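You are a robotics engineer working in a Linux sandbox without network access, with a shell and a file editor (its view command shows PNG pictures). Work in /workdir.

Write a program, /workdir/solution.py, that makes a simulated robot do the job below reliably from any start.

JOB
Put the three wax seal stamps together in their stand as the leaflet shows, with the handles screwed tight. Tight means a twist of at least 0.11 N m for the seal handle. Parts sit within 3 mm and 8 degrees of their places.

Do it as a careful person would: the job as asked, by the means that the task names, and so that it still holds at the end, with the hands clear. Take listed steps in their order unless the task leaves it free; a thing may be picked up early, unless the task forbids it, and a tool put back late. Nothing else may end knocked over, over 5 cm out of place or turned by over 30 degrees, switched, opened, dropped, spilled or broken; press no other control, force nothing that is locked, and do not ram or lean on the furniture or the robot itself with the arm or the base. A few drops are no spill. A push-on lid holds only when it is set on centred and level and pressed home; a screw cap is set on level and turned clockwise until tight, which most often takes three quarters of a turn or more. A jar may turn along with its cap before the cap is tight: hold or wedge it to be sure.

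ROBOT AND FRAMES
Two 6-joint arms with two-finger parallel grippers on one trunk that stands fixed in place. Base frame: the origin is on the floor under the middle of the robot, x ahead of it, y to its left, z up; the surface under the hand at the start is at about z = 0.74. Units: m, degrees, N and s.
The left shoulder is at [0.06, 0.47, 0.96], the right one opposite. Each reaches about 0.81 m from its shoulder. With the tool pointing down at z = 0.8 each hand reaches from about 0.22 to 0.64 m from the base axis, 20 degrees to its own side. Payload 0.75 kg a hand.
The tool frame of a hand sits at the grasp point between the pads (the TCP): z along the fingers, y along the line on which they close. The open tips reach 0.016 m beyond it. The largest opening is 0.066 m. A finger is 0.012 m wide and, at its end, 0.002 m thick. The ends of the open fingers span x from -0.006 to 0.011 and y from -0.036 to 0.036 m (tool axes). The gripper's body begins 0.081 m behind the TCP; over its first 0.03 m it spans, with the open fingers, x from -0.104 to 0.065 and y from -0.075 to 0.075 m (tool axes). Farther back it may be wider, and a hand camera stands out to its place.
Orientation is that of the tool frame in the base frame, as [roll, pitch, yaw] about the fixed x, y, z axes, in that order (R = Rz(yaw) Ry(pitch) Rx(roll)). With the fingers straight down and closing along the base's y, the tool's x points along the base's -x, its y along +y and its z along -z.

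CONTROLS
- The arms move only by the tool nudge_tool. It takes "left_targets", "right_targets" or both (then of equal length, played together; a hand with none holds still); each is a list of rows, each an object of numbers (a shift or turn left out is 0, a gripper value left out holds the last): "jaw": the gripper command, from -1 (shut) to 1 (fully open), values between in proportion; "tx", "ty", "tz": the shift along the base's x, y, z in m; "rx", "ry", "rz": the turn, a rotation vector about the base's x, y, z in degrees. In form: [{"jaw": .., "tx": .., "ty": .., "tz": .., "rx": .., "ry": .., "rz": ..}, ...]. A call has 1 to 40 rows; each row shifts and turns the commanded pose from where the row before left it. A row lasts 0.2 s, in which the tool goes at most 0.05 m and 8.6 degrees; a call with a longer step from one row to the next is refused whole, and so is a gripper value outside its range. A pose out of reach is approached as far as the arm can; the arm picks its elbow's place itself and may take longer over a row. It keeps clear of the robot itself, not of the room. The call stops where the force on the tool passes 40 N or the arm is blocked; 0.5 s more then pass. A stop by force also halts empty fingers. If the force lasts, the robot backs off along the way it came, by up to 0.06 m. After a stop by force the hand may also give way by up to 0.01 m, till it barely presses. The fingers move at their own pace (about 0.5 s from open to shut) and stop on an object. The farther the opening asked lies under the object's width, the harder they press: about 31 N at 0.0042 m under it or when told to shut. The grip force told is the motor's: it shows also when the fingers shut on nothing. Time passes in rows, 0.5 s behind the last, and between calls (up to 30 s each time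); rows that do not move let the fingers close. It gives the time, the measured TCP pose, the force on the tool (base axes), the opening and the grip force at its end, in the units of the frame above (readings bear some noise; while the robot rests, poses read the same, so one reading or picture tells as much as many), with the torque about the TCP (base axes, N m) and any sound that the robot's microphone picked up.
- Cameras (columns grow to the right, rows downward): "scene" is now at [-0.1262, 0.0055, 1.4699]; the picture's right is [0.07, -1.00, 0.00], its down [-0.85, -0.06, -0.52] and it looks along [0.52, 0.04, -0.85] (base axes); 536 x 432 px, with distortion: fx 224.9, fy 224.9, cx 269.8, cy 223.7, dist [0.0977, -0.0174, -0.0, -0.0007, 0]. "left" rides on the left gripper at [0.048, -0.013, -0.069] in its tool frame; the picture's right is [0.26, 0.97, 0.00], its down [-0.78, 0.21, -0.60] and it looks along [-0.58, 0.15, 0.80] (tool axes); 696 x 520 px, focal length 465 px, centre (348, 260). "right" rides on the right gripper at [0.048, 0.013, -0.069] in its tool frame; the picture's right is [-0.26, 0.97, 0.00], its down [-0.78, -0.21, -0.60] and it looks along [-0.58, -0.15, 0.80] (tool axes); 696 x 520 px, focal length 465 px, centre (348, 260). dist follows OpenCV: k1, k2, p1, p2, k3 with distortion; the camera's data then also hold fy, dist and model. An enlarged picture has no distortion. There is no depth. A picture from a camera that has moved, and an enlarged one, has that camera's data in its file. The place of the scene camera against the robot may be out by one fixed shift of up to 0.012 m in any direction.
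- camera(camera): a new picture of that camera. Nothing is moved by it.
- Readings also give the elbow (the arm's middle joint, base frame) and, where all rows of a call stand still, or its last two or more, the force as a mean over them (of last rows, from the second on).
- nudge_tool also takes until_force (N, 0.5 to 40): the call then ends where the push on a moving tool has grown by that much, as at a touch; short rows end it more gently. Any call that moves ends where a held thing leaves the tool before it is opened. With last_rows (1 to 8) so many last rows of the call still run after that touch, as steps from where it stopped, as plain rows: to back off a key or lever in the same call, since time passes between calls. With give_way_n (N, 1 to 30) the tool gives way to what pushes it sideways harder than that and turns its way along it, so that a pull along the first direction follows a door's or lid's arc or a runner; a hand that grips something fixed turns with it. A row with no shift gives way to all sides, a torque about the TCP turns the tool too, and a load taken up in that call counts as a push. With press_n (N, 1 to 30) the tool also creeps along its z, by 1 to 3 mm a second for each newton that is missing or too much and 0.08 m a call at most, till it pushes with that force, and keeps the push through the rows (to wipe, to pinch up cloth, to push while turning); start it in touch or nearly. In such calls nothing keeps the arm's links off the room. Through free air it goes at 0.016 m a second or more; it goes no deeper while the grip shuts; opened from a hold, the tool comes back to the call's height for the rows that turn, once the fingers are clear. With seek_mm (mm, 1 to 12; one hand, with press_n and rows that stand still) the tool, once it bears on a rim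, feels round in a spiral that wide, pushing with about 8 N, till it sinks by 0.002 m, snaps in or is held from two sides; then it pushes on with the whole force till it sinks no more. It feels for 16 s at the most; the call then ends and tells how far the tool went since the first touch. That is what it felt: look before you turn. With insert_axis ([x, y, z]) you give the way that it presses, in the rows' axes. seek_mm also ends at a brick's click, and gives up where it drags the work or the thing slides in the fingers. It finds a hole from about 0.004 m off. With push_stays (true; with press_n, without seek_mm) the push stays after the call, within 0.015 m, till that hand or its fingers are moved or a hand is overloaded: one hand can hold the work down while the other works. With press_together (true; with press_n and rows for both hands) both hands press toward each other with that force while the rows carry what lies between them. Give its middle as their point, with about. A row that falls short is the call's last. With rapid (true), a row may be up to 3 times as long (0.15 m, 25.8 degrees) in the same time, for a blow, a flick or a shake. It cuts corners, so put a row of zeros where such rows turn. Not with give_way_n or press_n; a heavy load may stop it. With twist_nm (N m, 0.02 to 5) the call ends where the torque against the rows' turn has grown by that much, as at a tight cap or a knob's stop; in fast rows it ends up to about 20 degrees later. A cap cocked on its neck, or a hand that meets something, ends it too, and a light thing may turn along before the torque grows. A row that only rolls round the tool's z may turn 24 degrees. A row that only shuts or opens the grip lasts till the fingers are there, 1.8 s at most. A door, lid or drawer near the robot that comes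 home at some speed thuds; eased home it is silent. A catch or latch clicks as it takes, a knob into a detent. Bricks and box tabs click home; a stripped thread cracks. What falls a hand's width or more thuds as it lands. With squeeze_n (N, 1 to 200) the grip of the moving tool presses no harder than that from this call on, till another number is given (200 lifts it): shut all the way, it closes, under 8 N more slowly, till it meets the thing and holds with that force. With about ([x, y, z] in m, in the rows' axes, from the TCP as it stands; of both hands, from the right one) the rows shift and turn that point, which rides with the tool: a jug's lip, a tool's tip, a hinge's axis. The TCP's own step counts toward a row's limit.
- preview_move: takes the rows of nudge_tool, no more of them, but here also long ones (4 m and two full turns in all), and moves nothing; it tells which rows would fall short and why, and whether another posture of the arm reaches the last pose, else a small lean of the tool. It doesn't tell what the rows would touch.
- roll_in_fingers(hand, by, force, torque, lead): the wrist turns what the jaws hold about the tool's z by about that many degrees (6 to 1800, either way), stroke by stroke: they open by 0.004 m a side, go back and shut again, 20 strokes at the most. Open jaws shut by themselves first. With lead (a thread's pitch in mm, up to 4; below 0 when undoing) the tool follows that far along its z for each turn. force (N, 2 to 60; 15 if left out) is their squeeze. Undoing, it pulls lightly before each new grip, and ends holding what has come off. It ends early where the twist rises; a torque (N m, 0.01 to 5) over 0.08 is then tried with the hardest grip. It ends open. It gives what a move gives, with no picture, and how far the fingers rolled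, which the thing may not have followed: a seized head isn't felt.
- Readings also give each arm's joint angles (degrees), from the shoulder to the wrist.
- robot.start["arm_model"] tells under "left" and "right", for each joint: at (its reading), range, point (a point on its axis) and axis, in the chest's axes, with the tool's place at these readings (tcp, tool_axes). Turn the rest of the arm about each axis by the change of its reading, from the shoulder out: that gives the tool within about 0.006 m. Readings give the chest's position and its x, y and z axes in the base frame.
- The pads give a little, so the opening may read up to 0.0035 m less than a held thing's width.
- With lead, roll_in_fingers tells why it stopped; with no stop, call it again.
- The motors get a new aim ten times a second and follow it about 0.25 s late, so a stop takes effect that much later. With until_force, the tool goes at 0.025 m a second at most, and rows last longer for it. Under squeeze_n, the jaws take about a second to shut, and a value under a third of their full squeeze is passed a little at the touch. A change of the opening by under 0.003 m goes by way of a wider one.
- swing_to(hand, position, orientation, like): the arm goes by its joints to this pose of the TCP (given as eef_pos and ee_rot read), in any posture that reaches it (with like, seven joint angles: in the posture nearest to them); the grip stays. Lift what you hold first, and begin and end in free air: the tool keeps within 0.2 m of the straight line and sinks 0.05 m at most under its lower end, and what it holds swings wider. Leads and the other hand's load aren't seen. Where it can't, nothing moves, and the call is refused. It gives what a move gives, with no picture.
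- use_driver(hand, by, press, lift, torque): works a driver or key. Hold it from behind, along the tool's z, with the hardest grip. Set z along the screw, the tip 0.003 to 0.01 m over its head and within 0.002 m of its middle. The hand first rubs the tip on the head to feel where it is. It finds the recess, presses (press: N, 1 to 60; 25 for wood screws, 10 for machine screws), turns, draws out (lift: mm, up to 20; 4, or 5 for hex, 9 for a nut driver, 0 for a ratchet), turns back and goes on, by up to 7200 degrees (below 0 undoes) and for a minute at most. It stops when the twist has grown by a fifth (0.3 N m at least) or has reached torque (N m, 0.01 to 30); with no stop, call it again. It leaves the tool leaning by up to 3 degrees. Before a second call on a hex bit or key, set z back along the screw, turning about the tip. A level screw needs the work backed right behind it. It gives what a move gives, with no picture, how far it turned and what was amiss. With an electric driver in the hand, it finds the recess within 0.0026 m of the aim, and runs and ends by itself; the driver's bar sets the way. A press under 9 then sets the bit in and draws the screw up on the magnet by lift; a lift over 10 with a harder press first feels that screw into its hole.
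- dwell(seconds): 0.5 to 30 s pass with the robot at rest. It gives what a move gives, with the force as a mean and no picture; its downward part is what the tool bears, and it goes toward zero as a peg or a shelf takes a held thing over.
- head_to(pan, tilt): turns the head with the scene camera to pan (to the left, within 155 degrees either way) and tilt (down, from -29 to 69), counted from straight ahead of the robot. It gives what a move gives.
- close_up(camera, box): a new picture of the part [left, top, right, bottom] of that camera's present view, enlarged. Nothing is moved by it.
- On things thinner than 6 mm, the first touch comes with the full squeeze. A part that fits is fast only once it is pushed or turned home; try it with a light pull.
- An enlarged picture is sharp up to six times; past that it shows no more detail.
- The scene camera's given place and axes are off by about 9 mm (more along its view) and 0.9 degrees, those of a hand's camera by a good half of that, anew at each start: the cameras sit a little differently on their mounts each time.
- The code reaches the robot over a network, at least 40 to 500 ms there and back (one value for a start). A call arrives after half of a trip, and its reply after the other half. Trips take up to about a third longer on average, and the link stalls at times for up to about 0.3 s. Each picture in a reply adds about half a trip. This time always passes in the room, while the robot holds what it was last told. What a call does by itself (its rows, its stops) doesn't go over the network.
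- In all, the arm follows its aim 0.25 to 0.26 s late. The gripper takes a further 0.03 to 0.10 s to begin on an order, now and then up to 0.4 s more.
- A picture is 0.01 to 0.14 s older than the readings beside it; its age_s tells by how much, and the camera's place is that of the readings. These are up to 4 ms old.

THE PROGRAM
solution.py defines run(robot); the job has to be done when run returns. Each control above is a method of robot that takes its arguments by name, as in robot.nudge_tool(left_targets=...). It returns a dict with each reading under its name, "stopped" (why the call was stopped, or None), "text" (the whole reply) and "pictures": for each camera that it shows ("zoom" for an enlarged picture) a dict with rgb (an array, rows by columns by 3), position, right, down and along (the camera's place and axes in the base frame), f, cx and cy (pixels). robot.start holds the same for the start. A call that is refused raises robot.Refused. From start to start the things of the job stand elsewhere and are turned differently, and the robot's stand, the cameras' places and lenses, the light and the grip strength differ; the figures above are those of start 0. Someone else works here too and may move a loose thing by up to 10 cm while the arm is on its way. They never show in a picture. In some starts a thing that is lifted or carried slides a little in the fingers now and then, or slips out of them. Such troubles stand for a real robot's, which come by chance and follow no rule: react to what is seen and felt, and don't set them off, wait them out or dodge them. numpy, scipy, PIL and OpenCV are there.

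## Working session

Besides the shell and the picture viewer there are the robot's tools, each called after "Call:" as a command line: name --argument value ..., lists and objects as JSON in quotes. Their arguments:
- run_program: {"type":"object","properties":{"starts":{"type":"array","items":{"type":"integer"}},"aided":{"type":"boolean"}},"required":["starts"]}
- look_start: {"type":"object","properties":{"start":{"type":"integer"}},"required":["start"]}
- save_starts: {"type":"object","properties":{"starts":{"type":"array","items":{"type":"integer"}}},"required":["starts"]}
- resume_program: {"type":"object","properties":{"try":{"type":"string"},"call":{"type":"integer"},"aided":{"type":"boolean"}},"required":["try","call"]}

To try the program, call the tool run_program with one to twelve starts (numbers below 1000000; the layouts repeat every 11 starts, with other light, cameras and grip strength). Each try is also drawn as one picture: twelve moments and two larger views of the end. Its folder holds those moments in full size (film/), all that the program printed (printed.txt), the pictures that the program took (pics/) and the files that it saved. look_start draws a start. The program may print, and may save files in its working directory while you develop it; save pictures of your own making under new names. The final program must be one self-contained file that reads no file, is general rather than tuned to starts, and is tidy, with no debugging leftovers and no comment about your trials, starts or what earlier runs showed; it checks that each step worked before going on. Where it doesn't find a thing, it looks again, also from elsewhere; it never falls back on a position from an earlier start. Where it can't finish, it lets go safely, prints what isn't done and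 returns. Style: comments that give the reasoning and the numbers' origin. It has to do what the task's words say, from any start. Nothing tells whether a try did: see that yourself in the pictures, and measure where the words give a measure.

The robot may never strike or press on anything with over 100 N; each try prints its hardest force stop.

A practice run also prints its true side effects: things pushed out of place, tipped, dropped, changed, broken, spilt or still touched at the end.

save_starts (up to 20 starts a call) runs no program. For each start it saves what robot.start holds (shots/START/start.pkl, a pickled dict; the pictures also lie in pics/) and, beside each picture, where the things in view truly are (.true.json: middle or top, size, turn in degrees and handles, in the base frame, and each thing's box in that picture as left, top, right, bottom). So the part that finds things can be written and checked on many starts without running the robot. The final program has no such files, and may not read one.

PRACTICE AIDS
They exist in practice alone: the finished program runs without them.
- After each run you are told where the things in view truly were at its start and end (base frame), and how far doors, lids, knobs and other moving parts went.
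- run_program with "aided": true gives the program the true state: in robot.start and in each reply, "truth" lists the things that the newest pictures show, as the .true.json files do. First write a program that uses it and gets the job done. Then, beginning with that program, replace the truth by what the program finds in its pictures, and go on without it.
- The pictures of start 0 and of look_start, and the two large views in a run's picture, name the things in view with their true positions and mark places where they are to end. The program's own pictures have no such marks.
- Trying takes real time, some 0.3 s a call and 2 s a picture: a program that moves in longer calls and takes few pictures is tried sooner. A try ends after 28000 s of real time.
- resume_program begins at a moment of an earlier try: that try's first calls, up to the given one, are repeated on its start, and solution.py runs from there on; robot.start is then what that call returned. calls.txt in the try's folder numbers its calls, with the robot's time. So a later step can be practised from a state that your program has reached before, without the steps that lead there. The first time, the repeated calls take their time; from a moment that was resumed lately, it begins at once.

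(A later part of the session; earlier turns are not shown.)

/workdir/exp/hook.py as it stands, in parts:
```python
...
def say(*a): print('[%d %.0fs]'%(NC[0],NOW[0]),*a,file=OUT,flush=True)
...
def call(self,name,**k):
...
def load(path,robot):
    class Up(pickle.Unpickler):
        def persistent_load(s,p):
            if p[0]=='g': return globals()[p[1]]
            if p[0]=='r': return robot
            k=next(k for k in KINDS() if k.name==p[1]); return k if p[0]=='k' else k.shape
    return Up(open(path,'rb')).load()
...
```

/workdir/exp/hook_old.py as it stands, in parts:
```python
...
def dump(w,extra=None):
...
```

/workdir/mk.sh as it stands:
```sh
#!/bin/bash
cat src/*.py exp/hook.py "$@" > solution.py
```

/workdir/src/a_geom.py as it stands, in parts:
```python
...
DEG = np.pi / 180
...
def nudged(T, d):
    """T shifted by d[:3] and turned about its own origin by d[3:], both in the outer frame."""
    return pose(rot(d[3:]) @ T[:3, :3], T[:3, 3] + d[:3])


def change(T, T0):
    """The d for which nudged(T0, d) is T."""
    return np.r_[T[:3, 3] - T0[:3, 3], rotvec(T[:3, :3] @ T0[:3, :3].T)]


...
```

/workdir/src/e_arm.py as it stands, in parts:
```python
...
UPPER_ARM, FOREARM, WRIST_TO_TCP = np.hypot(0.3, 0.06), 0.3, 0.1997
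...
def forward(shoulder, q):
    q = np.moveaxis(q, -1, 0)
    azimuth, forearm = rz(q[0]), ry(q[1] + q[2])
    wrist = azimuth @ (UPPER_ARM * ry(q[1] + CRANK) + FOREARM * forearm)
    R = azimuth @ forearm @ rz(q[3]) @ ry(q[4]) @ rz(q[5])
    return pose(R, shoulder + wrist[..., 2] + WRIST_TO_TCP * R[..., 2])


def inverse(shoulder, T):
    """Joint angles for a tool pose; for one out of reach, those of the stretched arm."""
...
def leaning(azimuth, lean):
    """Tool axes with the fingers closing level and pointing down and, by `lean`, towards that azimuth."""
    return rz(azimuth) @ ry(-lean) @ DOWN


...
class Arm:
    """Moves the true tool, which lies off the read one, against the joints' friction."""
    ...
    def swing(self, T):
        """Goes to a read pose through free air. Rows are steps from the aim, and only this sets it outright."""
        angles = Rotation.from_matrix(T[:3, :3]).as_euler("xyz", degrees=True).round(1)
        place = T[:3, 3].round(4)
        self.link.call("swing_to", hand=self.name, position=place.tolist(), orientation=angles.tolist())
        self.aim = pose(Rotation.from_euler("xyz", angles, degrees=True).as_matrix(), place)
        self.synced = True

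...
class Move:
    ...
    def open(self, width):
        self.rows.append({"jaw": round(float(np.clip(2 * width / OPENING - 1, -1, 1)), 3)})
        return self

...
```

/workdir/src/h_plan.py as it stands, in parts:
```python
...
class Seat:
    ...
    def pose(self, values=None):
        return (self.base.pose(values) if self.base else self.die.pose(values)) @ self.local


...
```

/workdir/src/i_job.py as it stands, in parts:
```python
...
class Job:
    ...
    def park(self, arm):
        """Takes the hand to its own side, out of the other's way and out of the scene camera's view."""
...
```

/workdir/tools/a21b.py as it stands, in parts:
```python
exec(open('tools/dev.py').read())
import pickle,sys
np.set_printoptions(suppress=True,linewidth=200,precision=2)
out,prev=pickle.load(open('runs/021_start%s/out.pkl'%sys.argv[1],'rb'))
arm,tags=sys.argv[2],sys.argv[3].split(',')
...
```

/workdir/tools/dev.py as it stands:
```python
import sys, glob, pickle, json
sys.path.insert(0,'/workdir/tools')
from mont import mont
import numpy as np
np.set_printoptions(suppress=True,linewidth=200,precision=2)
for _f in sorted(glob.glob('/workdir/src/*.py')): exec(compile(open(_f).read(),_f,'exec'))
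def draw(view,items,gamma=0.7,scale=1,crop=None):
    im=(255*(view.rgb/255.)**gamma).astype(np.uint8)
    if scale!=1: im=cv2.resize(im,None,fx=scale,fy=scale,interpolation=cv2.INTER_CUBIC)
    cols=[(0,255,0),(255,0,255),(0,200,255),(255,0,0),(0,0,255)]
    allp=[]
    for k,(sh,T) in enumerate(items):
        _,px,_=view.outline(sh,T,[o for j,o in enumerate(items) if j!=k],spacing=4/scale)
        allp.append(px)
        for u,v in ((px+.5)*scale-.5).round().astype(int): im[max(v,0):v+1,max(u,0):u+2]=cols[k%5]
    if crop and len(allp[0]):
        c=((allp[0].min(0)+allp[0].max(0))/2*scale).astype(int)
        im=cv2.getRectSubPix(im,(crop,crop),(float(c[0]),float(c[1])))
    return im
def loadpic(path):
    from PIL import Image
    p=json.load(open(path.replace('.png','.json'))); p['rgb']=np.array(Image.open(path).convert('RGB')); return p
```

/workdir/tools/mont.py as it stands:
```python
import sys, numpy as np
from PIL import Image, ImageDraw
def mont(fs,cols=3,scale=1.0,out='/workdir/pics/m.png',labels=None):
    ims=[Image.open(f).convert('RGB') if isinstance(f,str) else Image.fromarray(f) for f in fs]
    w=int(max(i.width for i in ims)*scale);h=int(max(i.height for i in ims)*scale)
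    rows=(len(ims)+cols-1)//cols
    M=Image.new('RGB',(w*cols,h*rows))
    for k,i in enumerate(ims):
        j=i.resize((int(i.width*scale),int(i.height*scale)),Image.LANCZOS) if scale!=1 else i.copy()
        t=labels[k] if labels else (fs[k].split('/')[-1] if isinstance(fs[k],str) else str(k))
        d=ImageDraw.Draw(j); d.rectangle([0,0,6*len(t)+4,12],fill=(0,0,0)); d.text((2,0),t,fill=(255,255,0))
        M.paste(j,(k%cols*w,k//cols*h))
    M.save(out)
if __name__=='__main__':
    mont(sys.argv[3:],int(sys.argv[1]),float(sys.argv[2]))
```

```bash
cd /workdir && cat > tools/a21c.py <<'E'
exec(open('tools/dev.py').read())
import pickle,sys
np.set_printoptions(suppress=True,linewidth=220,precision=2)
out,prev=pickle.load(open('runs/021_start%s/out.pkl'%sys.argv[1],'rb'))
arm,tags=sys.argv[2],sys.argv[3].split(',')
o=[x for x in out if x[0][0]==arm]
sh=np.array([.06,.47 if arm=='l' else -.47,.96])
def jac(q):
    T=forward(sh,q); return np.array([change(forward(sh,q+d),T) for d in 1e-5*np.eye(6)]).T/1e-5
R=[]
for x in o:
    J=jac(x[3]); T=forward(sh,x[3]); F=np.array(x[6]); M=np.array(x[7])
    Jw=J.copy(); Jw[:3]=J[:3]+np.cross(J[3:].T,-T[:3,2]*WRIST_TO_TCP).T
    tw=-Jw.T@np.r_[F,M]
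    R.append((x[3]-x[2])+tw/Arm.STIFFNESS)
R=np.array(R); R-=R.mean(0)
for x,r in zip(o,R):
    if x[1] in tags:
        A=forward(sh,x[2]); B=forward(sh,x[2]+r)
        print(x[1].ljust(4),'aim',A[:3,3]*1e3,Rotation.from_matrix(A[:3,:3]).as_euler('xyz',degrees=True),'dq',r/DEG,'dpose',change(B,A)*np.r_[[1e3]*3,[1/DEG]*3])
E
python3 tools/a21c.py 1 l p.15,w,e | cut -c1-200
```

```text
p.15 aim [539.3  78.  884. ] [179.87  22.48 139.54] dq [ 0.11 -0.24  0.41 -0.18 -0.66  0.23] dpose [ 0.91  0.1   0.9  -0.38 -0.33 -0.06]
p.15 aim [538.9  78.3 883.8] [179.88  22.33 139.55] dq [-0.12  0.26  0.03  0.01  0.11  0.16] dpose [-1.44 -0.4  -3.15  0.31  0.27 -0.26]
p.15 aim [538.5  78.6 883.6] [179.89  22.18 139.55] dq [-0.01 -0.11  0.47  0.04 -0.44  0.18] dpose [-0.36  0.31 -1.19  0.03 -0.14 -0.18]
p.15 aim [538.1  78.9 883.4] [179.9   22.03 139.55] dq [-0.5   0.04 -0.11  0.33  0.24 -0.23] dpose [-3.1  -3.23 -0.02  0.29 -0.02 -0.37]
p.15 aim [537.7  79.2 883.2] [179.91  21.88 139.56] dq [ 0.07 -0.18  0.16  0.24 -0.28 -0.09] dpose [ 1.26  0.86  1.26 -0.03 -0.36  0.1 ]
p.15 aim [537.3  79.5 883. ] [179.92  21.73 139.56] dq [ 0.17 -0.25  0.74  0.29 -0.85 -0.09] dpose [ 1.56  2.22 -0.92 -0.04 -0.44  0.2 ]
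p.15 aim [536.9  79.8 882.8] [179.93  21.58 139.57] dq [ 0.    0.02 -0.26 -0.02  0.49 -0.2 ] dpose [-0.38  0.28  0.84  0.08  0.25  0.19]
p.15 aim [536.5  80.1 882.6] [179.94  21.43 139.57] dq [ 0.05  0.09 -0.32 -0.05  0.42 -0.17] dpose [0.21 0.32 0.59 0.03 0.21 0.21]
p.15 aim [536.1  80.4 882.4] [179.95  21.28 139.57] dq [-0.07 -0.05  0.24 -0.09 -0.17 -0.24] dpose [-1.01 -0.54 -0.74 -0.12  0.13  0.17]
p.15 aim [535.7  80.7 882.2] [179.96  21.13 139.58] dq [-0.14 -0.3   0.65 -0.03 -0.63 -0.24] dpose [-1.33 -0.95 -0.12 -0.27 -0.14  0.1 ]
p.15 aim [536.1  80.4 882.4] [179.95  21.28 139.57] dq [-0.25 -0.27  0.26 -0.02 -0.21 -0.19] dpose [-1.86 -2.05  1.47 -0.2  -0.11 -0.07]
p.15 aim [536.5  80.1 882.6] [179.94  21.43 139.57] dq [ 0.22 -0.03  0.08 -0.03  0.1  -0.11] dpose [ 0.95  2.17 -0.35  0.04  0.17  0.33]
p.15 aim [536.9  79.8 882.8] [179.93  21.58 139.57] dq [ 0.17  0.13 -0.37 -0.02  0.66 -0.23] dpose [0.62 1.81 0.13 0.18 0.39 0.38]
p.15 aim [537.3  79.5 883. ] [179.92  21.73 139.56] dq [-0.12 -0.26  0.57  0.13 -0.61 -0.02] dpose [-0.79 -0.6  -0.14 -0.09 -0.3  -0.13]
p.15 aim [537.7  79.2 883.2] [179.91  21.88 139.56] dq [ 0.1   0.08  0.    0.07 -0.06 -0.08] dpose [ 0.85  0.96 -0.78  0.05 -0.01  0.16]
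p.15 aim [538.1  78.9 883.4] [179.9   22.03 139.55] dq [0.06 0.06 0.03 0.06 0.06 0.02] dpose [ 0.23  0.89 -0.92  0.15  0.07  0.03]
p.15 aim [538.5  78.6 883.6] [179.89  22.18 139.55] dq [-0.26  0.36 -0.56  0.07  0.88 -0.05] dpose [-2.32 -1.5  -1.37  0.46  0.49 -0.24]
p.15 aim [538.9  78.3 883.8] [179.88  22.33 139.55] dq [-0.04 -0.2   0.38  0.03 -0.35 -0.06] dpose [-0.42 -0.05  0.12 -0.1  -0.13  0.01]
p.15 aim [539.3  78.  884. ] [179.87  22.48 139.54] dq [-0.15  0.27 -0.18  0.04  0.4  -0.09] dpose [-1.65 -0.66 -2.26  0.31  0.37 -0.08]
p.15 aim [539.7  77.7 884.2] [179.86  22.63 139.54] dq [ 0.11  0.11 -0.25  0.02  0.56 -0.06] dpose [ 0.12  1.47 -0.26  0.26  0.32  0.15]
p.15 aim [540.1  77.4 884.4] [179.85  22.78 139.53] dq [ 0.47  0.33 -0.82  0.06  0.92  0.05] dpose [3.44 3.96 0.46 0.34 0.29 0.4 ]
p.15 aim [540.5  77.1 884.6] [179.84  22.93 139.53] dq [ 0.05 -0.06  0.18  0.05 -0.45  0.03] dpose [ 1.02  0.05  0.16 -0.17 -0.3   0.01]
p.15 aim [540.9  76.8 884.8] [179.83  23.08 139.53] dq [-0.05 -0.    0.19  0.04 -0.34  0.02] dpose [-0.1  -0.49 -0.75 -0.05 -0.15 -0.08]
p.15 aim [541.3  76.5 885. ] [179.82  23.23 139.52] dq [ 0.05  0.1  -0.11  0.04  0.24  0.01] dpose [ 0.1   0.75 -0.7   0.17  0.15  0.03]
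p.15 aim [541.7  76.2 885.2] [179.81  23.38 139.52] dq [ 0.06  0.31 -0.76  0.1   0.91 -0.15] dpose [0.58 0.74 0.3  0.32 0.33 0.17]
p.15 aim [542.1  75.9 885.4] [179.8   23.53 139.51] dq [ 0.14 -0.14  0.01  0.11 -0.16 -0.22] dpose [ 1.7   1.06  1.66 -0.16 -0.24  0.33]
p.15 aim [542.5  75.6 885.6] [179.79  23.68 139.51] dq [-0.21  0.17 -0.28  0.09  0.21 -0.21] dpose [-1.04 -1.77 -0.31  0.07  0.07 -0.04]
p.15 aim [542.9  75.3 885.8] [179.78  23.83 139.51] dq [ 0.16  0.09 -0.31  0.08  0.39 -0.15] dpose [1.23 1.5  0.53 0.12 0.12 0.27]
p.15 aim [543.3  75.  886. ] [179.76  23.98 139.5 ] dq [-0.17 -0.22  0.08  0.07 -0.33 -0.07] dpose [-0.31 -1.88  2.34 -0.26 -0.39 -0.12]
p.15 aim [543.7  74.7 886.2] [179.75  24.13 139.5 ] dq [-0.28  0.13  0.34  0.09 -0.24 -0.09] dpose [-2.48 -1.63 -3.24  0.18  0.14 -0.22]
p.15 aim [543.3  75.  886. ] [179.76  23.98 139.5 ] dq [-0.11 -0.15  0.58  0.07 -0.57 -0.07] dpose [-1.06 -0.45 -1.36 -0.05 -0.13 -0.06]
p.15 aim [542.9  75.3 885.8] [179.78  23.83 139.51] dq [-0.39 -0.16  0.27 -0.11  0.03 -0.26] dpose [-3.74 -2.84 -0.13 -0.07  0.25 -0.13]
p.15 aim [542.5  75.6 885.6] [179.79  23.68 139.51] dq [ 0.3   0.11  0.38 -0.08 -0.19 -0.37] dpose [ 0.98  3.1  -3.35  0.01  0.38  0.66]
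p.15 aim [542.1  75.9 885.4] [179.8   23.53 139.51] dq [-0.   -0.09  0.12 -0.06 -0.06 -0.32] dpose [-0.28 -0.    0.25 -0.16  0.1   0.31]
p.15 aim [541.7  76.2 885.2] [179.81  23.38 139.52] dq [-0.21 -0.12  0.38 -0.09 -0.5  -0.36] dpose [-1.55 -2.02 -0.47 -0.33 -0.04  0.15]
p.15 aim [541.3  76.5 885. ] [179.82  23.23 139.52] dq [-0.17  0.02 -0.25  0.16  0.37  0.09] dpose [-1.   -1.04  0.9   0.24 -0.01 -0.3 ]
p.15 aim [540.9  76.8 884.8] [179.83  23.08 139.53] dq [ 0.12 -0.15  0.32  0.26 -0.18 -0.06] dpose [ 0.78  1.99 -0.22  0.18 -0.15  0.12]
p.15 aim [540.5  77.1 884.6] [179.84  22.93 139.53] dq [-0.09 -0.07  0.42  0.27 -0.37 -0.1 ] dpose [-0.55  0.24 -1.48  0.16 -0.16 -0.05]
p.15 aim [540.1  77.4 884.4] [179.85  22.78 139.53] dq [ 0.08 -0.12 -0.24  0.13  0.17 -0.26] dpose [ 1.27  0.52  2.64 -0.1  -0.17  0.28]
p.15 aim [539.7  77.7 884.2] [179.86  22.63 139.54] dq [-0.04 -0.04  0.1  -0.04 -0.24 -0.08] dpose [-0.01 -0.65  0.14 -0.17 -0.1   0.05]
w    aim [540.2  78.4 884.2] [179.86  22.63 139.62] dq [-0.22 -0.03 -0.01  0.08  0.07 -0.27] dpose [-1.47 -1.55  0.3   0.    0.04  0.01]
w    aim [540.7  79.1 884.2] [179.86  22.63 139.7 ] dq [ 0.04 -0.07  0.16  0.06 -0.12 -0.22] dpose [ 0.19  0.61 -0.16 -0.03 -0.    0.23]
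w    aim [541.2  79.8 884.2] [179.86  22.63 139.78] dq [-0.18 -0.11  0.11  0.1  -0.08 -0.16] dpose [-1.1  -1.24  0.63 -0.03 -0.08 -0.05]
w    aim [541.7  80.5 884.2] [179.86  22.63 139.86] dq [-0.03 -0.24  0.16  0.04 -0.27 -0.05] dpose [ 0.2  -0.48  1.88 -0.2  -0.28  0.  ]
w    aim [542.2  81.2 884.2] [179.86  22.63 139.94] dq [-0.06 -0.06  0.03 -0.06 -0.16  0.04] dpose [-0.12 -0.88  0.68 -0.15 -0.12 -0.08]
w    aim [542.7  81.9 884.2] [179.86  22.63 140.02] dq [-0.14  0.09  0.02 -0.06  0.09  0.19] dpose [-1.47 -1.01 -1.23  0.14  0.15 -0.3 ]
w    aim [542.2  81.2 884.2] [179.86  22.63 139.94] dq [ 0.14 -0.01  0.12 -0.2  -0.05  0.47] dpose [ 0.3   0.96 -0.61  0.03  0.05 -0.25]
w    aim [541.7  80.5 884.2] [179.86  22.63 139.86] dq [ 0.19 -0.1   0.01 -0.19  0.12  0.38] dpose [ 0.75  1.36  0.9  -0.02  0.04 -0.11]
w    aim [541.2  79.8 884.2] [179.86  22.63 139.78] dq [-0.18  0.16 -0.05 -0.13  0.18  0.31] dpose [-1.92 -1.48 -1.63  0.17  0.23 -0.44]
w    aim [540.7  79.1 884.2] [179.86  22.63 139.7 ] dq [ 0.14 -0.35  0.2  -0.06 -0.05  0.17] dpose [ 0.63  1.18  2.56 -0.12 -0.16 -0.  ]
w    aim [540.2  78.4 884.2] [179.86  22.63 139.62] dq [ 0.11 -0.06 -0.08  0.08  0.14  0.14] dpose [ 0.89  1.11  0.97  0.1  -0.08 -0.04]
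w    aim [539.7  77.7 884.2] [179.86  22.63 139.54] dq [-0.12 -0.22  0.34  0.09 -0.22  0.05] dpose [-1.08 -0.49  0.44  0.02 -0.14 -0.19]
w    aim [539.2  77.  884.2] [179.86  22.63 139.46] dq [-0.42 -0.02  0.    0.2   0.05 -0.08] dpose [-2.64 -2.95  0.09  0.15 -0.08 -0.39]
w    aim [538.7  76.3 884.2] [179.86  22.63 139.38] dq [-0.02  0.28  0.15  0.21  0.1  -0.19] dpose [-0.78  1.18 -4.07  0.43  0.32  0.11]
w    aim [538.1  75.6 884.2] [179.86  22.63 139.3 ] dq [-0.04 -0.05 -0.13  0.21  0.09 -0.41] dpose [ 0.39 -0.09  1.27 -0.02 -0.1   0.29]
w    aim [537.5  74.9 884.2] [179.86  22.63 139.22] dq [ 0.29 -0.5   0.65  0.08 -0.79 -0.14] dpose [ 2.42  2.43  2.24 -0.38 -0.51  0.4 ]
w    aim [536.9  74.2 884.2] [179.86  22.63 139.14] dq [-0.09  0.03  0.38  0.13 -0.31 -0.03] dpose [-0.94 -0.03 -2.35  0.16 -0.   -0.1 ]
w    aim [536.3  73.5 884.2] [179.86  22.63 139.06] dq [-0.13 -0.17  0.58  0.23 -0.6  -0.14] dpose [-0.74 -0.29 -1.06  0.01 -0.26 -0.05]
w    aim [536.9  74.2 884.2] [179.86  22.63 139.14] dq [ 0.08  0.04  0.6   0.16 -0.51 -0.24] dpose [ 0.03  1.74 -3.63  0.14  0.06  0.27]
w    aim [537.5  74.9 884.2] [179.86  22.63 139.22] dq [-0.15 -0.14  0.43  0.07 -0.48 -0.06] dpose [-0.99 -0.96 -0.56 -0.09 -0.18 -0.1 ]
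w    aim [538.1  75.6 884.2] [179.86  22.63 139.3 ] dq [ 0.3  -0.4   0.4  -0.01 -0.5  -0.23] dpose [ 2.35  2.3   2.41 -0.39 -0.32  0.52]
w    aim [538.7  76.3 884.2] [179.86  22.63 139.38] dq [-0.09 -0.09  0.09 -0.   -0.21  0.15] dpose [-0.34 -0.98  0.6  -0.08 -0.19 -0.22]
w    aim [539.2  77.  884.2] [179.86  22.63 139.46] dq [ 0.12 -0.09  0.16 -0.27 -0.08  0.01] dpose [ 0.07  0.61  0.08 -0.21  0.15  0.17]
w    aim [539.7  77.7 884.2] [179.86  22.63 139.54] dq [-0.04 -0.06  0.28 -0.19 -0.12 -0.07] dpose [-1.17 -0.24 -1.   -0.1   0.21  0.07]
e    aim [538.8  78.4 882.6] [179.86  22.38 139.54] dq [ 0.01 -0.13  0.27 -0.08 -0.39  0.04] dpose [ 0.09 -0.28  0.25 -0.21 -0.16 -0.01]
e    aim [537.9  79.1 881. ] [179.86  22.13 139.54] dq [-0.01 -0.07 -0.19 -0.07 -0.16  0.05] dpose [ 0.89 -1.17  2.18 -0.3  -0.29 -0.04]
e    aim [537.   79.8 879.4] [179.86  21.88 139.54] dq [-0.12 -0.35  0.27  0.04 -0.4  -0.16] dpose [-0.27 -1.28  2.58 -0.33 -0.36  0.03]
e    aim [536.1  80.5 877.8] [179.86  21.64 139.54] dq [-0.2  -0.09  0.24  0.06 -0.12  0.02] dpose [-1.68 -1.17 -0.4   0.07 -0.02 -0.23]
e    aim [535.2  81.2 876.2] [179.87  21.39 139.54] dq [ 0.01  0.04  0.01  0.02  0.02 -0.15] dpose [-0.02  0.22 -0.55  0.02  0.07  0.14]
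e    aim [534.3  81.9 874.6] [179.87  21.14 139.54] dq [-0.11  0.13  0.34  0.01 -0.31 -0.16] dpose [-1.28 -0.39 -3.13  0.06  0.16  0.05]
e    aim [535.2  81.2 876.2] [179.87  21.39 139.54] dq [ 0.1   0.09 -0.36  0.06  0.21 -0.22] dpose [ 1.4   0.46  1.02 -0.05 -0.03  0.29]
e    aim [536.1  80.5 877.8] [179.86  21.64 139.54] dq [ 0.03  0.34 -0.7   0.09  0.78 -0.07] dpose [ 0.44  0.36 -0.2   0.31  0.29  0.07]
e    aim [537.   79.8 879.4] [179.86  21.88 139.54] dq [-0.11  0.05  0.    0.24 -0.12  0.05] dpose [-0.1  -0.6  -0.42  0.15 -0.21 -0.22]
e    aim [537.9  79.1 881. ] [179.86  22.13 139.54] dq [-0.02  0.34 -0.38  0.25  0.61 -0.01] dpose [-0.28  0.9  -2.06  0.55  0.29 -0.07]
e    aim [538.8  78.4 882.6] [179.86  22.38 139.54] dq [-0.09  0.22 -0.31  0.22  0.02  0.01] dpose [ 0.54 -0.96 -0.4   0.12 -0.19 -0.15]
e    aim [539.7  77.7 884.2] [179.86  22.63 139.54] dq [ 0.02  0.07  0.    0.2  -0.13  0.14] dpose [ 0.72  0.39 -0.62  0.16 -0.2  -0.15]
e    aim [540.5  77.  885.8] [179.86  22.88 139.54] dq [-0.24  0.12 -0.44  0.19  0.55  0.17] dpose [-1.33 -1.6   0.75  0.34  0.02 -0.44]
e    aim [541.3  76.3 887.4] [179.85  23.13 139.54] dq [-0.25  0.17 -0.03  0.16 -0.04  0.11] dpose [-1.39 -1.82 -1.52  0.21 -0.06 -0.39]
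e    aim [542.1  75.6 889. ] [179.85  23.38 139.54] dq [ 0.2   0.   -0.3  -0.19  0.2   0.07] dpose [ 1.51  0.84  1.6  -0.18  0.03  0.17]
e    aim [542.9  74.9 890.6] [179.85  23.62 139.54] dq [-0.32  0.36 -0.29 -0.14  0.28  0.22] dpose [-2.53 -2.92 -2.43  0.19  0.3  -0.5 ]
e    aim [543.7  74.2 892.2] [179.85  23.87 139.54] dq [ 0.52 -0.32 -0.02 -0.16 -0.16  0.09] dpose [ 4.05  3.48  3.87 -0.41 -0.31  0.47]
e    aim [544.5  73.5 893.8] [179.85  24.12 139.53] dq [-0.19  0.1  -0.19 -0.11 -0.04  0.16] dpose [-0.84 -2.34  0.25 -0.12 -0.08 -0.31]
e    aim [543.7  74.2 892.2] [179.85  23.87 139.54] dq [ 0.11 -0.12  0.44 -0.02 -0.5   0.07] dpose [ 0.66  0.99 -0.84 -0.11 -0.15  0.05]
e    aim [542.9  74.9 890.6] [179.85  23.62 139.54] dq [ 0.48 -0.37  0.18 -0.36 -0.08 -0.03] dpose [ 2.62  3.32  3.01 -0.46  0.01  0.59]
e    aim [542.1  75.6 889. ] [179.85  23.38 139.54] dq [ 0.17  0.28 -0.43  0.    0.65  0.23] dpose [ 0.71  1.75 -1.13  0.38  0.32 -0.05]
e    aim [541.3  76.3 887.4] [179.85  23.13 139.54] dq [-0.05 -0.    0.2   0.02 -0.22  0.29] dpose [-0.42 -0.24 -0.99  0.09 -0.1  -0.32]
e    aim [540.5  77.  885.8] [179.86  22.88 139.54] dq [ 0.11 -0.1   0.12 -0.22 -0.22  0.03] dpose [ 0.62  0.25  0.6  -0.28 -0.03  0.13]
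e    aim [539.7  77.7 884.2] [179.86  22.63 139.54] dq [ 0.5   0.04 -0.15 -0.2  -0.07 -0.18] dpose [ 3.68  3.19  0.71 -0.32  0.02  0.71]
```

```bash
cd /workdir && python3 - <<'E'
import pickle
L=pickle.load(open('runs/020_start6/log.pkl','rb'))
n=0
for i,x in enumerate(L):
    if x[0]=='nudge_tool' and i>60:
        print(i,x[1]); print(x[2]['text']); print([k for k in x[2]]); n+=1
        if n>1: break
E
sed -n 1,12p runs/021_start1/calls.txt | cut -c1-300; ls runs/021_start1
```

```text
61 {'right_targets': [{'tx': 0.0061, 'ty': 0.0084, 'tz': 0.0237, 'rx': 2.32, 'ry': -1.77, 'rz': 0.16}, {'tx': 0.0018, 'ty': 0.0021, 'tz': 0.0059, 'rx': 0.63, 'ry': -0.4, 'rz': -0.25}, {}, {}]}
time: 113.9
left_eef_pos: [0.3068, 0.4144, 0.981]
left_ee_rot: [-178.9, 2.1, -172.8]
left_wrist_force: [6.1, -2.0, -0.3]
left_mean force: [4.99, -1.94, -0.87]
left_torque: [0.02, -0.13, 0.05]
left_gripper_width: 0.0244
left_grip_force: 0.1
left_joint angles: [12.4, -19.5, 0.0, 125.4, 0.4, 71.8, 19.4]
left_elbow: [0.0169, 0.479, 1.263]
right_eef_pos: [0.3627, 0.0002, 0.7835]
right_ee_rot: [-176.1, 25.2, -98.0]
right_wrist_force: [-2.8, -3.5, -6.3]
right_mean force: [-2.07, -1.95, -6.92]
right_torque: [0.04, -0.14, 0.04]
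right_gripper_width: 0.0239
right_grip_force: 0.0
right_joint angles: [54.4, 40.7, 0.0, 87.3, 16.5, 28.7, -39.7]
right_elbow: [0.2, -0.2741, 1.149]
right joints allow a turn about the tool's z of: [210.0, -130.0]
chest position: [-0.0, -0.0001, 0.96]
chest axes: [[1.0, 0.0, 0.0], [0.0, 1.0, 0.0], [0.0, 0.0, 1.0]]
head pan, tilt: [0.1, 48.1]
['stopped', 'text', 'time', 'left_eef_pos', 'left_ee_rot', 'left_wrist_force', 'left_mean force', 'left_torque', 'left_gripper_width', 'left_grip_force', 'left_joint angles', 'left_elbow', 'right_eef_pos', 'right_ee_rot', 'right_wrist_force', 'right_mean force', 'right_torque', 'right_gripper_width', 'right_grip_force', 'right_joint angles', 'right_elbow', "right joints allow a turn about the tool's z of", 'chest position', 'chest axes', 'head pan, tilt', 'truth', 'pictures']
62 {'right_targets': [{'jaw': -1.0}], 'squeeze_n': 24}
time: 115.0
left_eef_pos: [0.3067, 0.4144, 0.9811]
left_ee_rot: [-178.9, 2.1, -172.8]
left_wrist_force: [5.0, -0.8, -1.7]
left_mean force: [5.02, -1.76, -1.38]
left_torque: [0.02, -0.11, 0.04]
left_gripper_width: 0.0244
left_grip_force: 0.0
left_joint angles: [12.4, -19.5, 0.0, 125.4, 0.4, 71.8, 19.4]
left_elbow: [0.0169, 0.479, 1.263]
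right_eef_pos: [0.363, 0.0008, 0.7844]
right_ee_rot: [-176.1, 25.4, -98.0]
right_wrist_force: [0.5, 0.2, -0.5]
right_mean force: [-0.9, -0.78, -2.41]
right_torque: [-0.13, -0.02, 0.08]
right_gripper_width: 0.0065
right_grip_force: 24.3
right_joint angles: [54.4, 40.7, 0.0, 87.2, 16.7, 28.7, -39.8]
right_elbow: [0.2, -0.2741, 1.149]
right joints allow a turn about the tool's z of: [210.0, -130.0]
chest position: [-0.0, -0.0001, 0.96]
chest axes: [[1.0, 0.0, 0.0], [0.0, 1.0, 0.0], [0.0, 0.0, 1.0]]
head pan, tilt: [0.1, 48.1]
['stopped', 'text', 'time', 'left_eef_pos', 'left_ee_rot', 'left_wrist_force', 'left_mean force', 'left_torque', 'left_gripper_width', 'left_grip_force', 'left_joint angles', 'left_elbow', 'right_eef_pos', 'right_ee_rot', 'right_wrist_force', 'right_mean force', 'right_torque', 'right_gripper_width', 'right_grip_force', 'right_joint angles', 'right_elbow', "right joints allow a turn about the tool's z of", 'chest position', 'chest axes', 'head pan, tilt', 'truth', 'pictures']
1 1.8 s swing_to
2 3.7 s swing_to
3 4.0 s preview_move
4 4.3 s preview_move
5 4.5 s preview_move
6 4.8 s preview_move
7 5.1 s preview_move
8 5.4 s preview_move
9 5.7 s preview_move
10 6.0 s preview_move
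11 6.2 s preview_move
12 6.5 s preview_move
calls.txt
dbg.txt
film
film.png
out.pkl
pics
printed.txt
solution.py
start.pkl
```

```bash
cd /workdir && cat > exp/e22.py <<'E'

def run(robot):
    job=Job(robot); w=job.world; out=[]
    try:
        for a in job.arms: job.park(a)
        a=job.arms[0]
        T=pose(leaning(0,20*DEG),(.5003,.4702,.9004)); a.swing(T)
        def step(tag,key,v,n=1):
            d=np.array([v*(k==key) for k in ('tx','ty','tz','rx','ry','rz')])
            for _ in range(n): a.aim=nudged(a.aim,np.r_[d[:3],d[3:]*DEG])
            r=w.link.call('nudge_tool',left_targets=[{key:v}]*n)
            out.append((tag,a.aim,a.q,r['left_joint angles'],r['left_eef_pos'],r['left_ee_rot'],r['left_elbow']))
        step('ty','ty',.002,4)
        for _ in range(20): step('ty','ty',.0002)
        for _ in range(25): step('ty-','ty',-.0003)
        step('ty','ty',-.0045)
        step('ry','ry',2.,5)
        for _ in range(24): step('ry','ry',.1)
        step('ry','ry',-3.1,4)
        step('rz','rz',1.,3)
        for _ in range(24): step('rz','rz',.1)
        step('rz','rz',-2.7,2)
        step('rx','rx',1.,3)
        for _ in range(24): step('rx','rx',.1)
        step('rx','rx',-2.7,2)
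        step('tz','tz',-.005,10)
        for _ in range(20): step('tz','tz',-.0003)
    except Exception: say(traceback.format_exc()); print('EXC')
    pickle.dump(out,open('out.pkl','wb'))
E
./mk.sh exp/e22.py
```

```text
(no output)
```

Call:
run_program --starts '[1]' --aided true

```text
start 1: the program ran to its end; ended at 155 s after 149 calls; force stops 0; side effects: none; picture: runs/022_start1/film.png
truly, at the start (base frame, m): square seal die middle [0.374, -0.067, 0.761], turned -110.0 degrees; seal collar middle [0.667, 0.317, 0.746], turned -123.0 degrees; hexagonal seal die middle [0.602, 0.198, 0.77], turned 109.0 degrees; seal collar middle [0.478, 0.22, 0.755], turned 77.0 degrees; oblong seal die middle [0.365, 0.316, 0.761], turned 23.0 degrees; seal collar middle [0.622, -0.273, 0.746], turned 40.0 degrees; seal handle middle [0.598, -0.212, 0.785], turned -34.0 degrees; seal handle middle [0.373, 0.188, 0.776], turned -17.0 degrees; seal handle middle [0.52, -0.136, 0.785], turned 78.0 degrees; seal stand middle [0.54, 0.02, 0.76], turned -90.0 degrees; seal project board middle [0.515, 0.02, 0.748], turned -90.0 degrees
truly, at the end (base frame, m): square seal die middle [0.374, -0.067, 0.761], turned -110.0 degrees; seal collar middle [0.667, 0.317, 0.746], turned -123.0 degrees; hexagonal seal die middle [0.602, 0.198, 0.77], turned 109.0 degrees; seal collar middle [0.478, 0.22, 0.755], turned 77.0 degrees; oblong seal die middle [0.365, 0.316, 0.761], turned 23.0 degrees; seal collar middle [0.622, -0.273, 0.746], turned 40.0 degrees; seal handle middle [0.598, -0.212, 0.785], turned -34.0 degrees; seal handle middle [0.373, 0.188, 0.776], turned -17.0 degrees; seal handle middle [0.52, -0.136, 0.785], turned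 78.0 degrees
```

```bash
cd /workdir && cat > tools/a22.py <<'E'
exec(open('tools/dev.py').read())
import pickle,sys
np.set_printoptions(suppress=True,linewidth=220,precision=2)
out=pickle.load(open('runs/022_start1/out.pkl','rb'))
sh=np.array([.06,.47,.96])
for tag,A,q,ja,p,r,e in out:
    if tag in sys.argv[1].split(','):
        print(tag,(A[:3,3]*1e3).round(1),Rotation.from_matrix(A[:3,:3]).as_euler('xyz',degrees=True),'| p',(np.array(p)*1e3).round(1),r,'lead',(inverse(sh,A)-q)/DEG)
E
python3 tools/a22.py ty,ty-,ry
```

```text
ty [500.3 478.2 900.4] [180.  20. 180.] | p [496.6 477.  895.5] [-180.0, 19.2, 179.9] lead [ 0.16 -0.22 -0.57 -0.06 -0.01  0.1 ]
ty [500.3 478.4 900.4] [180.  20. 180.] | p [496.7 477.1 895.5] [-180.0, 19.2, 179.9] lead [ 0.18 -0.23 -0.55 -0.07 -0.02  0.12]
ty [500.3 478.6 900.4] [180.  20. 180.] | p [496.8 477.3 895.4] [-180.0, 19.2, 179.9] lead [ 0.18 -0.26 -0.54 -0.07 -0.01  0.12]
ty [500.3 478.8 900.4] [180.  20. 180.] | p [496.9 477.3 895.4] [-180.0, 19.2, 179.9] lead [ 0.21 -0.27 -0.51 -0.09 -0.01  0.17]
ty [500.3 479.  900.4] [180.  20. 180.] | p [497.  478.4 895.3] [-180.0, 19.2, 179.8] lead [ 0.05 -0.3  -0.49  0.05 -0.01 -0.18]
ty [500.3 479.2 900.4] [180.  20. 180.] | p [497.  478.5 895.3] [-180.0, 19.2, 179.9] lead [ 0.09 -0.3  -0.49 -0.02 -0.   -0.  ]
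ty [500.3 479.4 900.4] [180.  20. 180.] | p [497.1 478.5 895.3] [180.0, 19.3, 179.9] lead [ 0.12 -0.28 -0.56 -0.03  0.13  0.04]
ty [500.3 479.6 900.4] [180.  20. 180.] | p [497.2 478.6 895.2] [180.0, 19.3, 179.9] lead [ 0.13 -0.3  -0.54 -0.04  0.15  0.06]
ty [500.3 479.8 900.4] [180.  20. 180.] | p [497.2 478.7 895.2] [180.0, 19.3, 179.9] lead [ 0.15 -0.3  -0.54 -0.05  0.15  0.08]
ty [500.3 480.  900.4] [180.  20. 180.] | p [497.2 478.7 895.1] [180.0, 19.3, 179.9] lead [ 0.18 -0.31 -0.55 -0.07  0.16  0.12]
ty [500.3 480.2 900.4] [180.  20. 180.] | p [497.2 478.8 895. ] [180.0, 19.2, 179.9] lead [ 0.2  -0.36 -0.47 -0.08  0.04  0.15]
ty [500.3 480.4 900.4] [180.  20. 180.] | p [497.2 480.  895. ] [180.0, 19.2, 179.8] lead [ 0.02 -0.37 -0.47  0.06  0.03 -0.22]
ty [500.3 480.6 900.4] [180.  20. 180.] | p [497.3 480.1 895. ] [180.0, 19.3, 179.8] lead [ 0.04 -0.34 -0.53  0.06  0.17 -0.21]
ty [500.3 480.8 900.4] [180.  20. 180.] | p [497.3 480.2 895. ] [180.0, 19.3, 179.8] lead [ 0.05 -0.34 -0.53  0.05  0.17 -0.19]
ty [500.3 481.  900.4] [180.  20. 180.] | p [497.4 480.2 895. ] [180.0, 19.3, 179.8] lead [ 0.09 -0.36 -0.51  0.03  0.16 -0.14]
ty [500.3 481.2 900.4] [180.  20. 180.] | p [497.5 480.3 894.9] [180.0, 19.3, 179.8] lead [ 0.1  -0.38 -0.49  0.02  0.17 -0.12]
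ty [500.3 481.4 900.4] [180.  20. 180.] | p [497.4 480.4 894.8] [180.0, 19.3, 179.8] lead [ 0.12 -0.37 -0.53  0.02  0.2  -0.1 ]
ty [500.3 481.6 900.4] [180.  20. 180.] | p [497.4 481.3 894.9] [179.9, 19.3, 179.8] lead [ 0.06 -0.37 -0.52 -0.12  0.19 -0.05]
ty [500.3 481.8 900.4] [180.  20. 180.] | p [497.4 481.4 894.8] [179.9, 19.3, 179.8] lead [ 0.08 -0.38 -0.53 -0.12  0.2  -0.03]
ty [500.3 482.  900.4] [180.  20. 180.] | p [497.4 481.4 894.8] [179.9, 19.2, 179.8] lead [ 0.11 -0.42 -0.44 -0.15  0.06  0.02]
ty [500.3 482.2 900.4] [180.  20. 180.] | p [497.4 481.5 894.8] [179.9, 19.2, 179.8] lead [ 0.12 -0.42 -0.44 -0.16  0.06  0.04]
ty- [500.3 481.9 900.4] [180.  20. 180.] | p [497.4 481.6 894.7] [-180.0, 19.2, 179.8] lead [ 0.01 -0.43 -0.44  0.06  0.07 -0.24]
ty- [500.3 481.6 900.4] [180.  20. 180.] | p [497.5 481.6 894.7] [-180.0, 19.2, 179.8] lead [-0.04 -0.45 -0.42  0.09  0.06 -0.3 ]
ty- [500.3 481.3 900.4] [180.  20. 180.] | p [497.5 481.6 894.7] [-180.0, 19.2, 179.8] lead [-0.08 -0.45 -0.42  0.11  0.06 -0.36]
ty- [500.3 481.  900.4] [180.  20. 180.] | p [497.5 481.6 894.7] [-180.0, 19.2, 179.8] lead [-0.13 -0.45 -0.41  0.14  0.06 -0.43]
ty- [500.3 480.7 900.4] [180.  20. 180.] | p [497.6 481.5 894.7] [-180.0, 19.2, 179.8] lead [-0.16 -0.47 -0.39  0.15  0.05 -0.47]
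ty- [500.3 480.4 900.4] [180.  20. 180.] | p [497.7 481.4 894.7] [-180.0, 19.2, 179.8] lead [-0.19 -0.48 -0.36  0.17  0.04 -0.51]
ty- [500.3 480.1 900.4] [180.  20. 180.] | p [497.8 481.4 894.7] [-180.0, 19.3, 179.8] lead [-0.24 -0.46 -0.42  0.21  0.18 -0.58]
ty- [500.3 479.8 900.4] [180.  20. 180.] | p [497.6 480.3 894.5] [-180.0, 19.3, -180.0] lead [-0.08 -0.44 -0.49  0.02  0.24 -0.1 ]
ty- [500.3 479.5 900.4] [180.  20. 180.] | p [497.6 480.2 894.5] [180.0, 19.2, 180.0] lead [-0.11 -0.48 -0.41  0.03  0.09 -0.13]
ty- [500.3 479.2 900.4] [180.  20. 180.] | p [497.6 480.1 894.4] [180.0, 19.2, 180.0] lead [-0.14 -0.5  -0.41  0.04  0.11 -0.17]
ty- [500.3 478.9 900.4] [180.  20. 180.] | p [497.6 480.  894.4] [180.0, 19.2, 180.0] lead [-0.17 -0.5  -0.41  0.06  0.11 -0.22]
ty- [500.3 478.6 900.4] [180.  20. 180.] | p [497.6 479.9 894.3] [180.0, 19.2, 180.0] lead [-0.2  -0.51 -0.42  0.08  0.12 -0.26]
ty- [500.3 478.3 900.4] [180.  20. 180.] | p [497.6 479.9 894.2] [180.0, 19.2, 180.0] lead [-0.25 -0.52 -0.43  0.1   0.14 -0.32]
ty- [500.3 478.  900.4] [180.  20. 180.] | p [497.5 479.8 894.1] [180.0, 19.2, 180.0] lead [-0.28 -0.51 -0.46  0.12  0.17 -0.37]
ty- [500.3 477.7 900.4] [180.  20. 180.] | p [497.7 478.8 894.1] [-179.9, 19.2, 180.0] lead [-0.22 -0.54 -0.41  0.25  0.15 -0.42]
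ty- [500.3 477.4 900.4] [180.  20. 180.] | p [497.7 478.7 894. ] [-179.9, 19.2, 180.0] lead [-0.25 -0.55 -0.42  0.27  0.17 -0.46]
ty- [500.3 477.1 900.4] [180.  20. 180.] | p [497.7 478.7 893.9] [-179.9, 19.2, 180.0] lead [-0.3  -0.57 -0.42  0.3   0.18 -0.52]
ty- [500.3 476.8 900.4] [180.  20. 180.] | p [497.7 478.5 893.9] [-179.9, 19.2, 180.0] lead [-0.32 -0.57 -0.42  0.31  0.18 -0.54]
ty- [500.3 476.5 900.4] [180.  20. 180.] | p [497.6 478.4 893.8] [-179.9, 19.2, 180.0] lead [-0.35 -0.56 -0.46  0.32  0.21 -0.59]
ty- [500.3 476.2 900.4] [180.  20. 180.] | p [497.6 477.1 893.9] [-179.9, 19.2, 180.0] lead [-0.19 -0.55 -0.45  0.24  0.19 -0.38]
ty- [500.3 475.9 900.4] [180.  20. 180.] | p [497.6 477.  893.9] [-179.9, 19.2, 180.0] lead [-0.22 -0.55 -0.45  0.26  0.19 -0.42]
ty- [500.3 475.6 900.4] [180.  20. 180.] | p [497.6 476.9 893.8] [-179.9, 19.2, 180.0] lead [-0.25 -0.56 -0.46  0.28  0.21 -0.46]
ty- [500.3 475.3 900.4] [180.  20. 180.] | p [497.6 476.6 893.8] [-179.9, 19.1, 180.0] lead [-0.25 -0.6  -0.37  0.27  0.07 -0.46]
ty- [500.3 475.  900.4] [180.  20. 180.] | p [497.6 476.5 893.7] [-179.9, 19.1, 180.0] lead [-0.28 -0.61 -0.38  0.29  0.08 -0.5 ]
ty- [500.3 474.7 900.4] [180.  20. 180.] | p [497.6 476.3 893.7] [-179.9, 19.1, 180.0] lead [-0.3  -0.61 -0.38  0.3   0.08 -0.52]
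ty [500.3 470.2 900.4] [180.  20. 180.] | p [497.5 471.6 893.6] [-179.9, 19.1, 180.0] lead [-0.27 -0.6  -0.42  0.3   0.12 -0.49]
ry [500.3 470.2 900.4] [180.  10. 180.] | p [495.7 470.1 895. ] [-180.0, 9.2, 179.9] lead [ 0.01 -0.12 -0.88  0.02  0.2  -0.1 ]
ry [500.3 470.2 900.4] [180.    9.9 180. ] | p [495.9 470.1 895.1] [-180.0, 9.2, 179.9] lead [ 0.01 -0.09 -0.92  0.02  0.31 -0.1 ]
ry [500.3 470.2 900.4] [180.    9.8 180. ] | p [496.1 470.2 895.1] [-180.0, 9.2, 179.9] lead [-0.01 -0.07 -0.96  0.02  0.43 -0.12]
ry [500.3 470.2 900.4] [180.    9.7 180. ] | p [496.1 470.3 894.7] [180.0, 8.9, 179.9] lead [-0.02 -0.21 -0.81  0.02  0.22 -0.13]
ry [500.3 470.2 900.4] [180.    9.6 180. ] | p [496.7 470.1 894.9] [180.0, 8.9, 179.9] lead [ 0.01 -0.24 -0.73  0.02  0.27 -0.1 ]
ry [500.3 470.2 900.4] [180.    9.5 180. ] | p [496.9 470.1 895. ] [180.0, 8.9, 179.9] lead [ 0.01 -0.21 -0.77  0.02  0.38 -0.1 ]
ry [500.3 470.2 900.4] [180.    9.4 180. ] | p [497.1 470.1 895.1] [180.0, 8.9, 179.9] lead [ 0.01 -0.18 -0.8   0.02  0.48 -0.1 ]
ry [500.3 470.2 900.4] [180.    9.3 180. ] | p [496.2 470.2 894.7] [179.9, 8.6, 179.9] lead [ 0.04 -0.17 -0.88 -0.11  0.35  0.01]
ry [500.3 470.2 900.4] [180.    9.2 180. ] | p [496.5 470.2 894.8] [179.9, 8.6, 179.8] lead [ 0.03 -0.16 -0.89 -0.09  0.45 -0.11]
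ry [500.3 470.2 900.4] [180.    9.1 180. ] | p [496.7 470.1 894.9] [179.9, 8.6, 179.8] lead [ 0.05 -0.13 -0.92 -0.1   0.55 -0.09]
ry [500.3 470.2 900.4] [180.   9. 180.] | p [496.7 470.2 895.3] [179.9, 8.3, 179.8] lead [ 0.03 -0.2  -0.7  -0.09  0.21 -0.11]
ry [500.3 470.2 900.4] [180.    8.9 180. ] | p [496.9 470.2 895.1] [179.9, 8.3, 179.8] lead [ 0.03 -0.2  -0.76 -0.09  0.36 -0.11]
ry [500.3 470.2 900.4] [180.    8.8 180. ] | p [496.7 469.6 894.4] [-179.9, 8.0, 179.8] lead [ 0.02 -0.33 -0.69  0.15  0.22 -0.27]
ry [500.3 470.2 900.4] [180.    8.7 180. ] | p [496.8 469.6 894.5] [-179.9, 8.0, 179.8] lead [ 0.02 -0.29 -0.74  0.15  0.33 -0.27]
ry [500.3 470.2 900.4] [180.    8.6 180. ] | p [496.7 469.8 894.7] [-179.9, 7.7, 179.8] lead [-0.01 -0.36 -0.57  0.16  0.03 -0.29]
ry [500.3 470.2 900.4] [180.    8.5 180. ] | p [496.8 469.8 894.9] [-179.9, 7.7, 179.8] lead [-0.01 -0.31 -0.62  0.16  0.13 -0.29]
ry [500.3 470.2 900.4] [180.    8.4 180. ] | p [497.  469.8 895. ] [-179.9, 7.7, 179.8] lead [-0.01 -0.28 -0.65  0.16  0.23 -0.29]
ry [500.3 470.2 900.4] [180.    8.3 180. ] | p [497.2 469.8 895. ] [-179.9, 7.7, 179.8] lead [-0.01 -0.26 -0.7   0.16  0.35 -0.29]
ry [500.3 470.2 900.4] [180.    8.2 180. ] | p [496.2 469.9 895.3] [180.0, 7.3, 179.7] lead [ 0.02 -0.23 -0.65  0.04 -0.02 -0.3 ]
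ry [500.3 470.2 900.4] [180.    8.1 180. ] | p [496.4 469.9 895.1] [180.0, 7.3, 179.7] lead [ 0.02 -0.22 -0.71  0.04  0.13 -0.3 ]
ry [500.3 470.2 900.4] [180.   8. 180.] | p [496.6 469.9 895.2] [180.0, 7.3, 179.7] lead [ 0.02 -0.19 -0.74  0.04  0.24 -0.3 ]
ry [500.3 470.2 900.4] [180.    7.9 180. ] | p [496.7 469.9 895.2] [180.0, 7.3, 179.7] lead [ 0.02 -0.16 -0.81  0.04  0.37 -0.3 ]
ry [500.3 470.2 900.4] [180.    7.8 180. ] | p [496.9 470.2 894.7] [-180.0, 7.0, -179.8] lead [ 0.01 -0.34 -0.62 -0.03  0.16  0.23]
ry [500.3 470.2 900.4] [180.    7.7 180. ] | p [497.1 470.2 894.8] [179.9, 7.1, -179.8] lead [ 0.06 -0.26 -0.74 -0.16  0.4   0.35]
ry [500.3 470.2 900.4] [180.    7.6 180. ] | p [497.2 470.2 894.9] [179.9, 7.0, -179.8] lead [ 0.06 -0.27 -0.71 -0.16  0.37  0.35]
ry [500.3 470.2 900.4] [180.  20. 180.] | p [497.2 470.6 885. ] [-180.0, 17.5, -179.9] lead [-0.04 -2.1   0.25 -0.03 -0.65  0.07]
```

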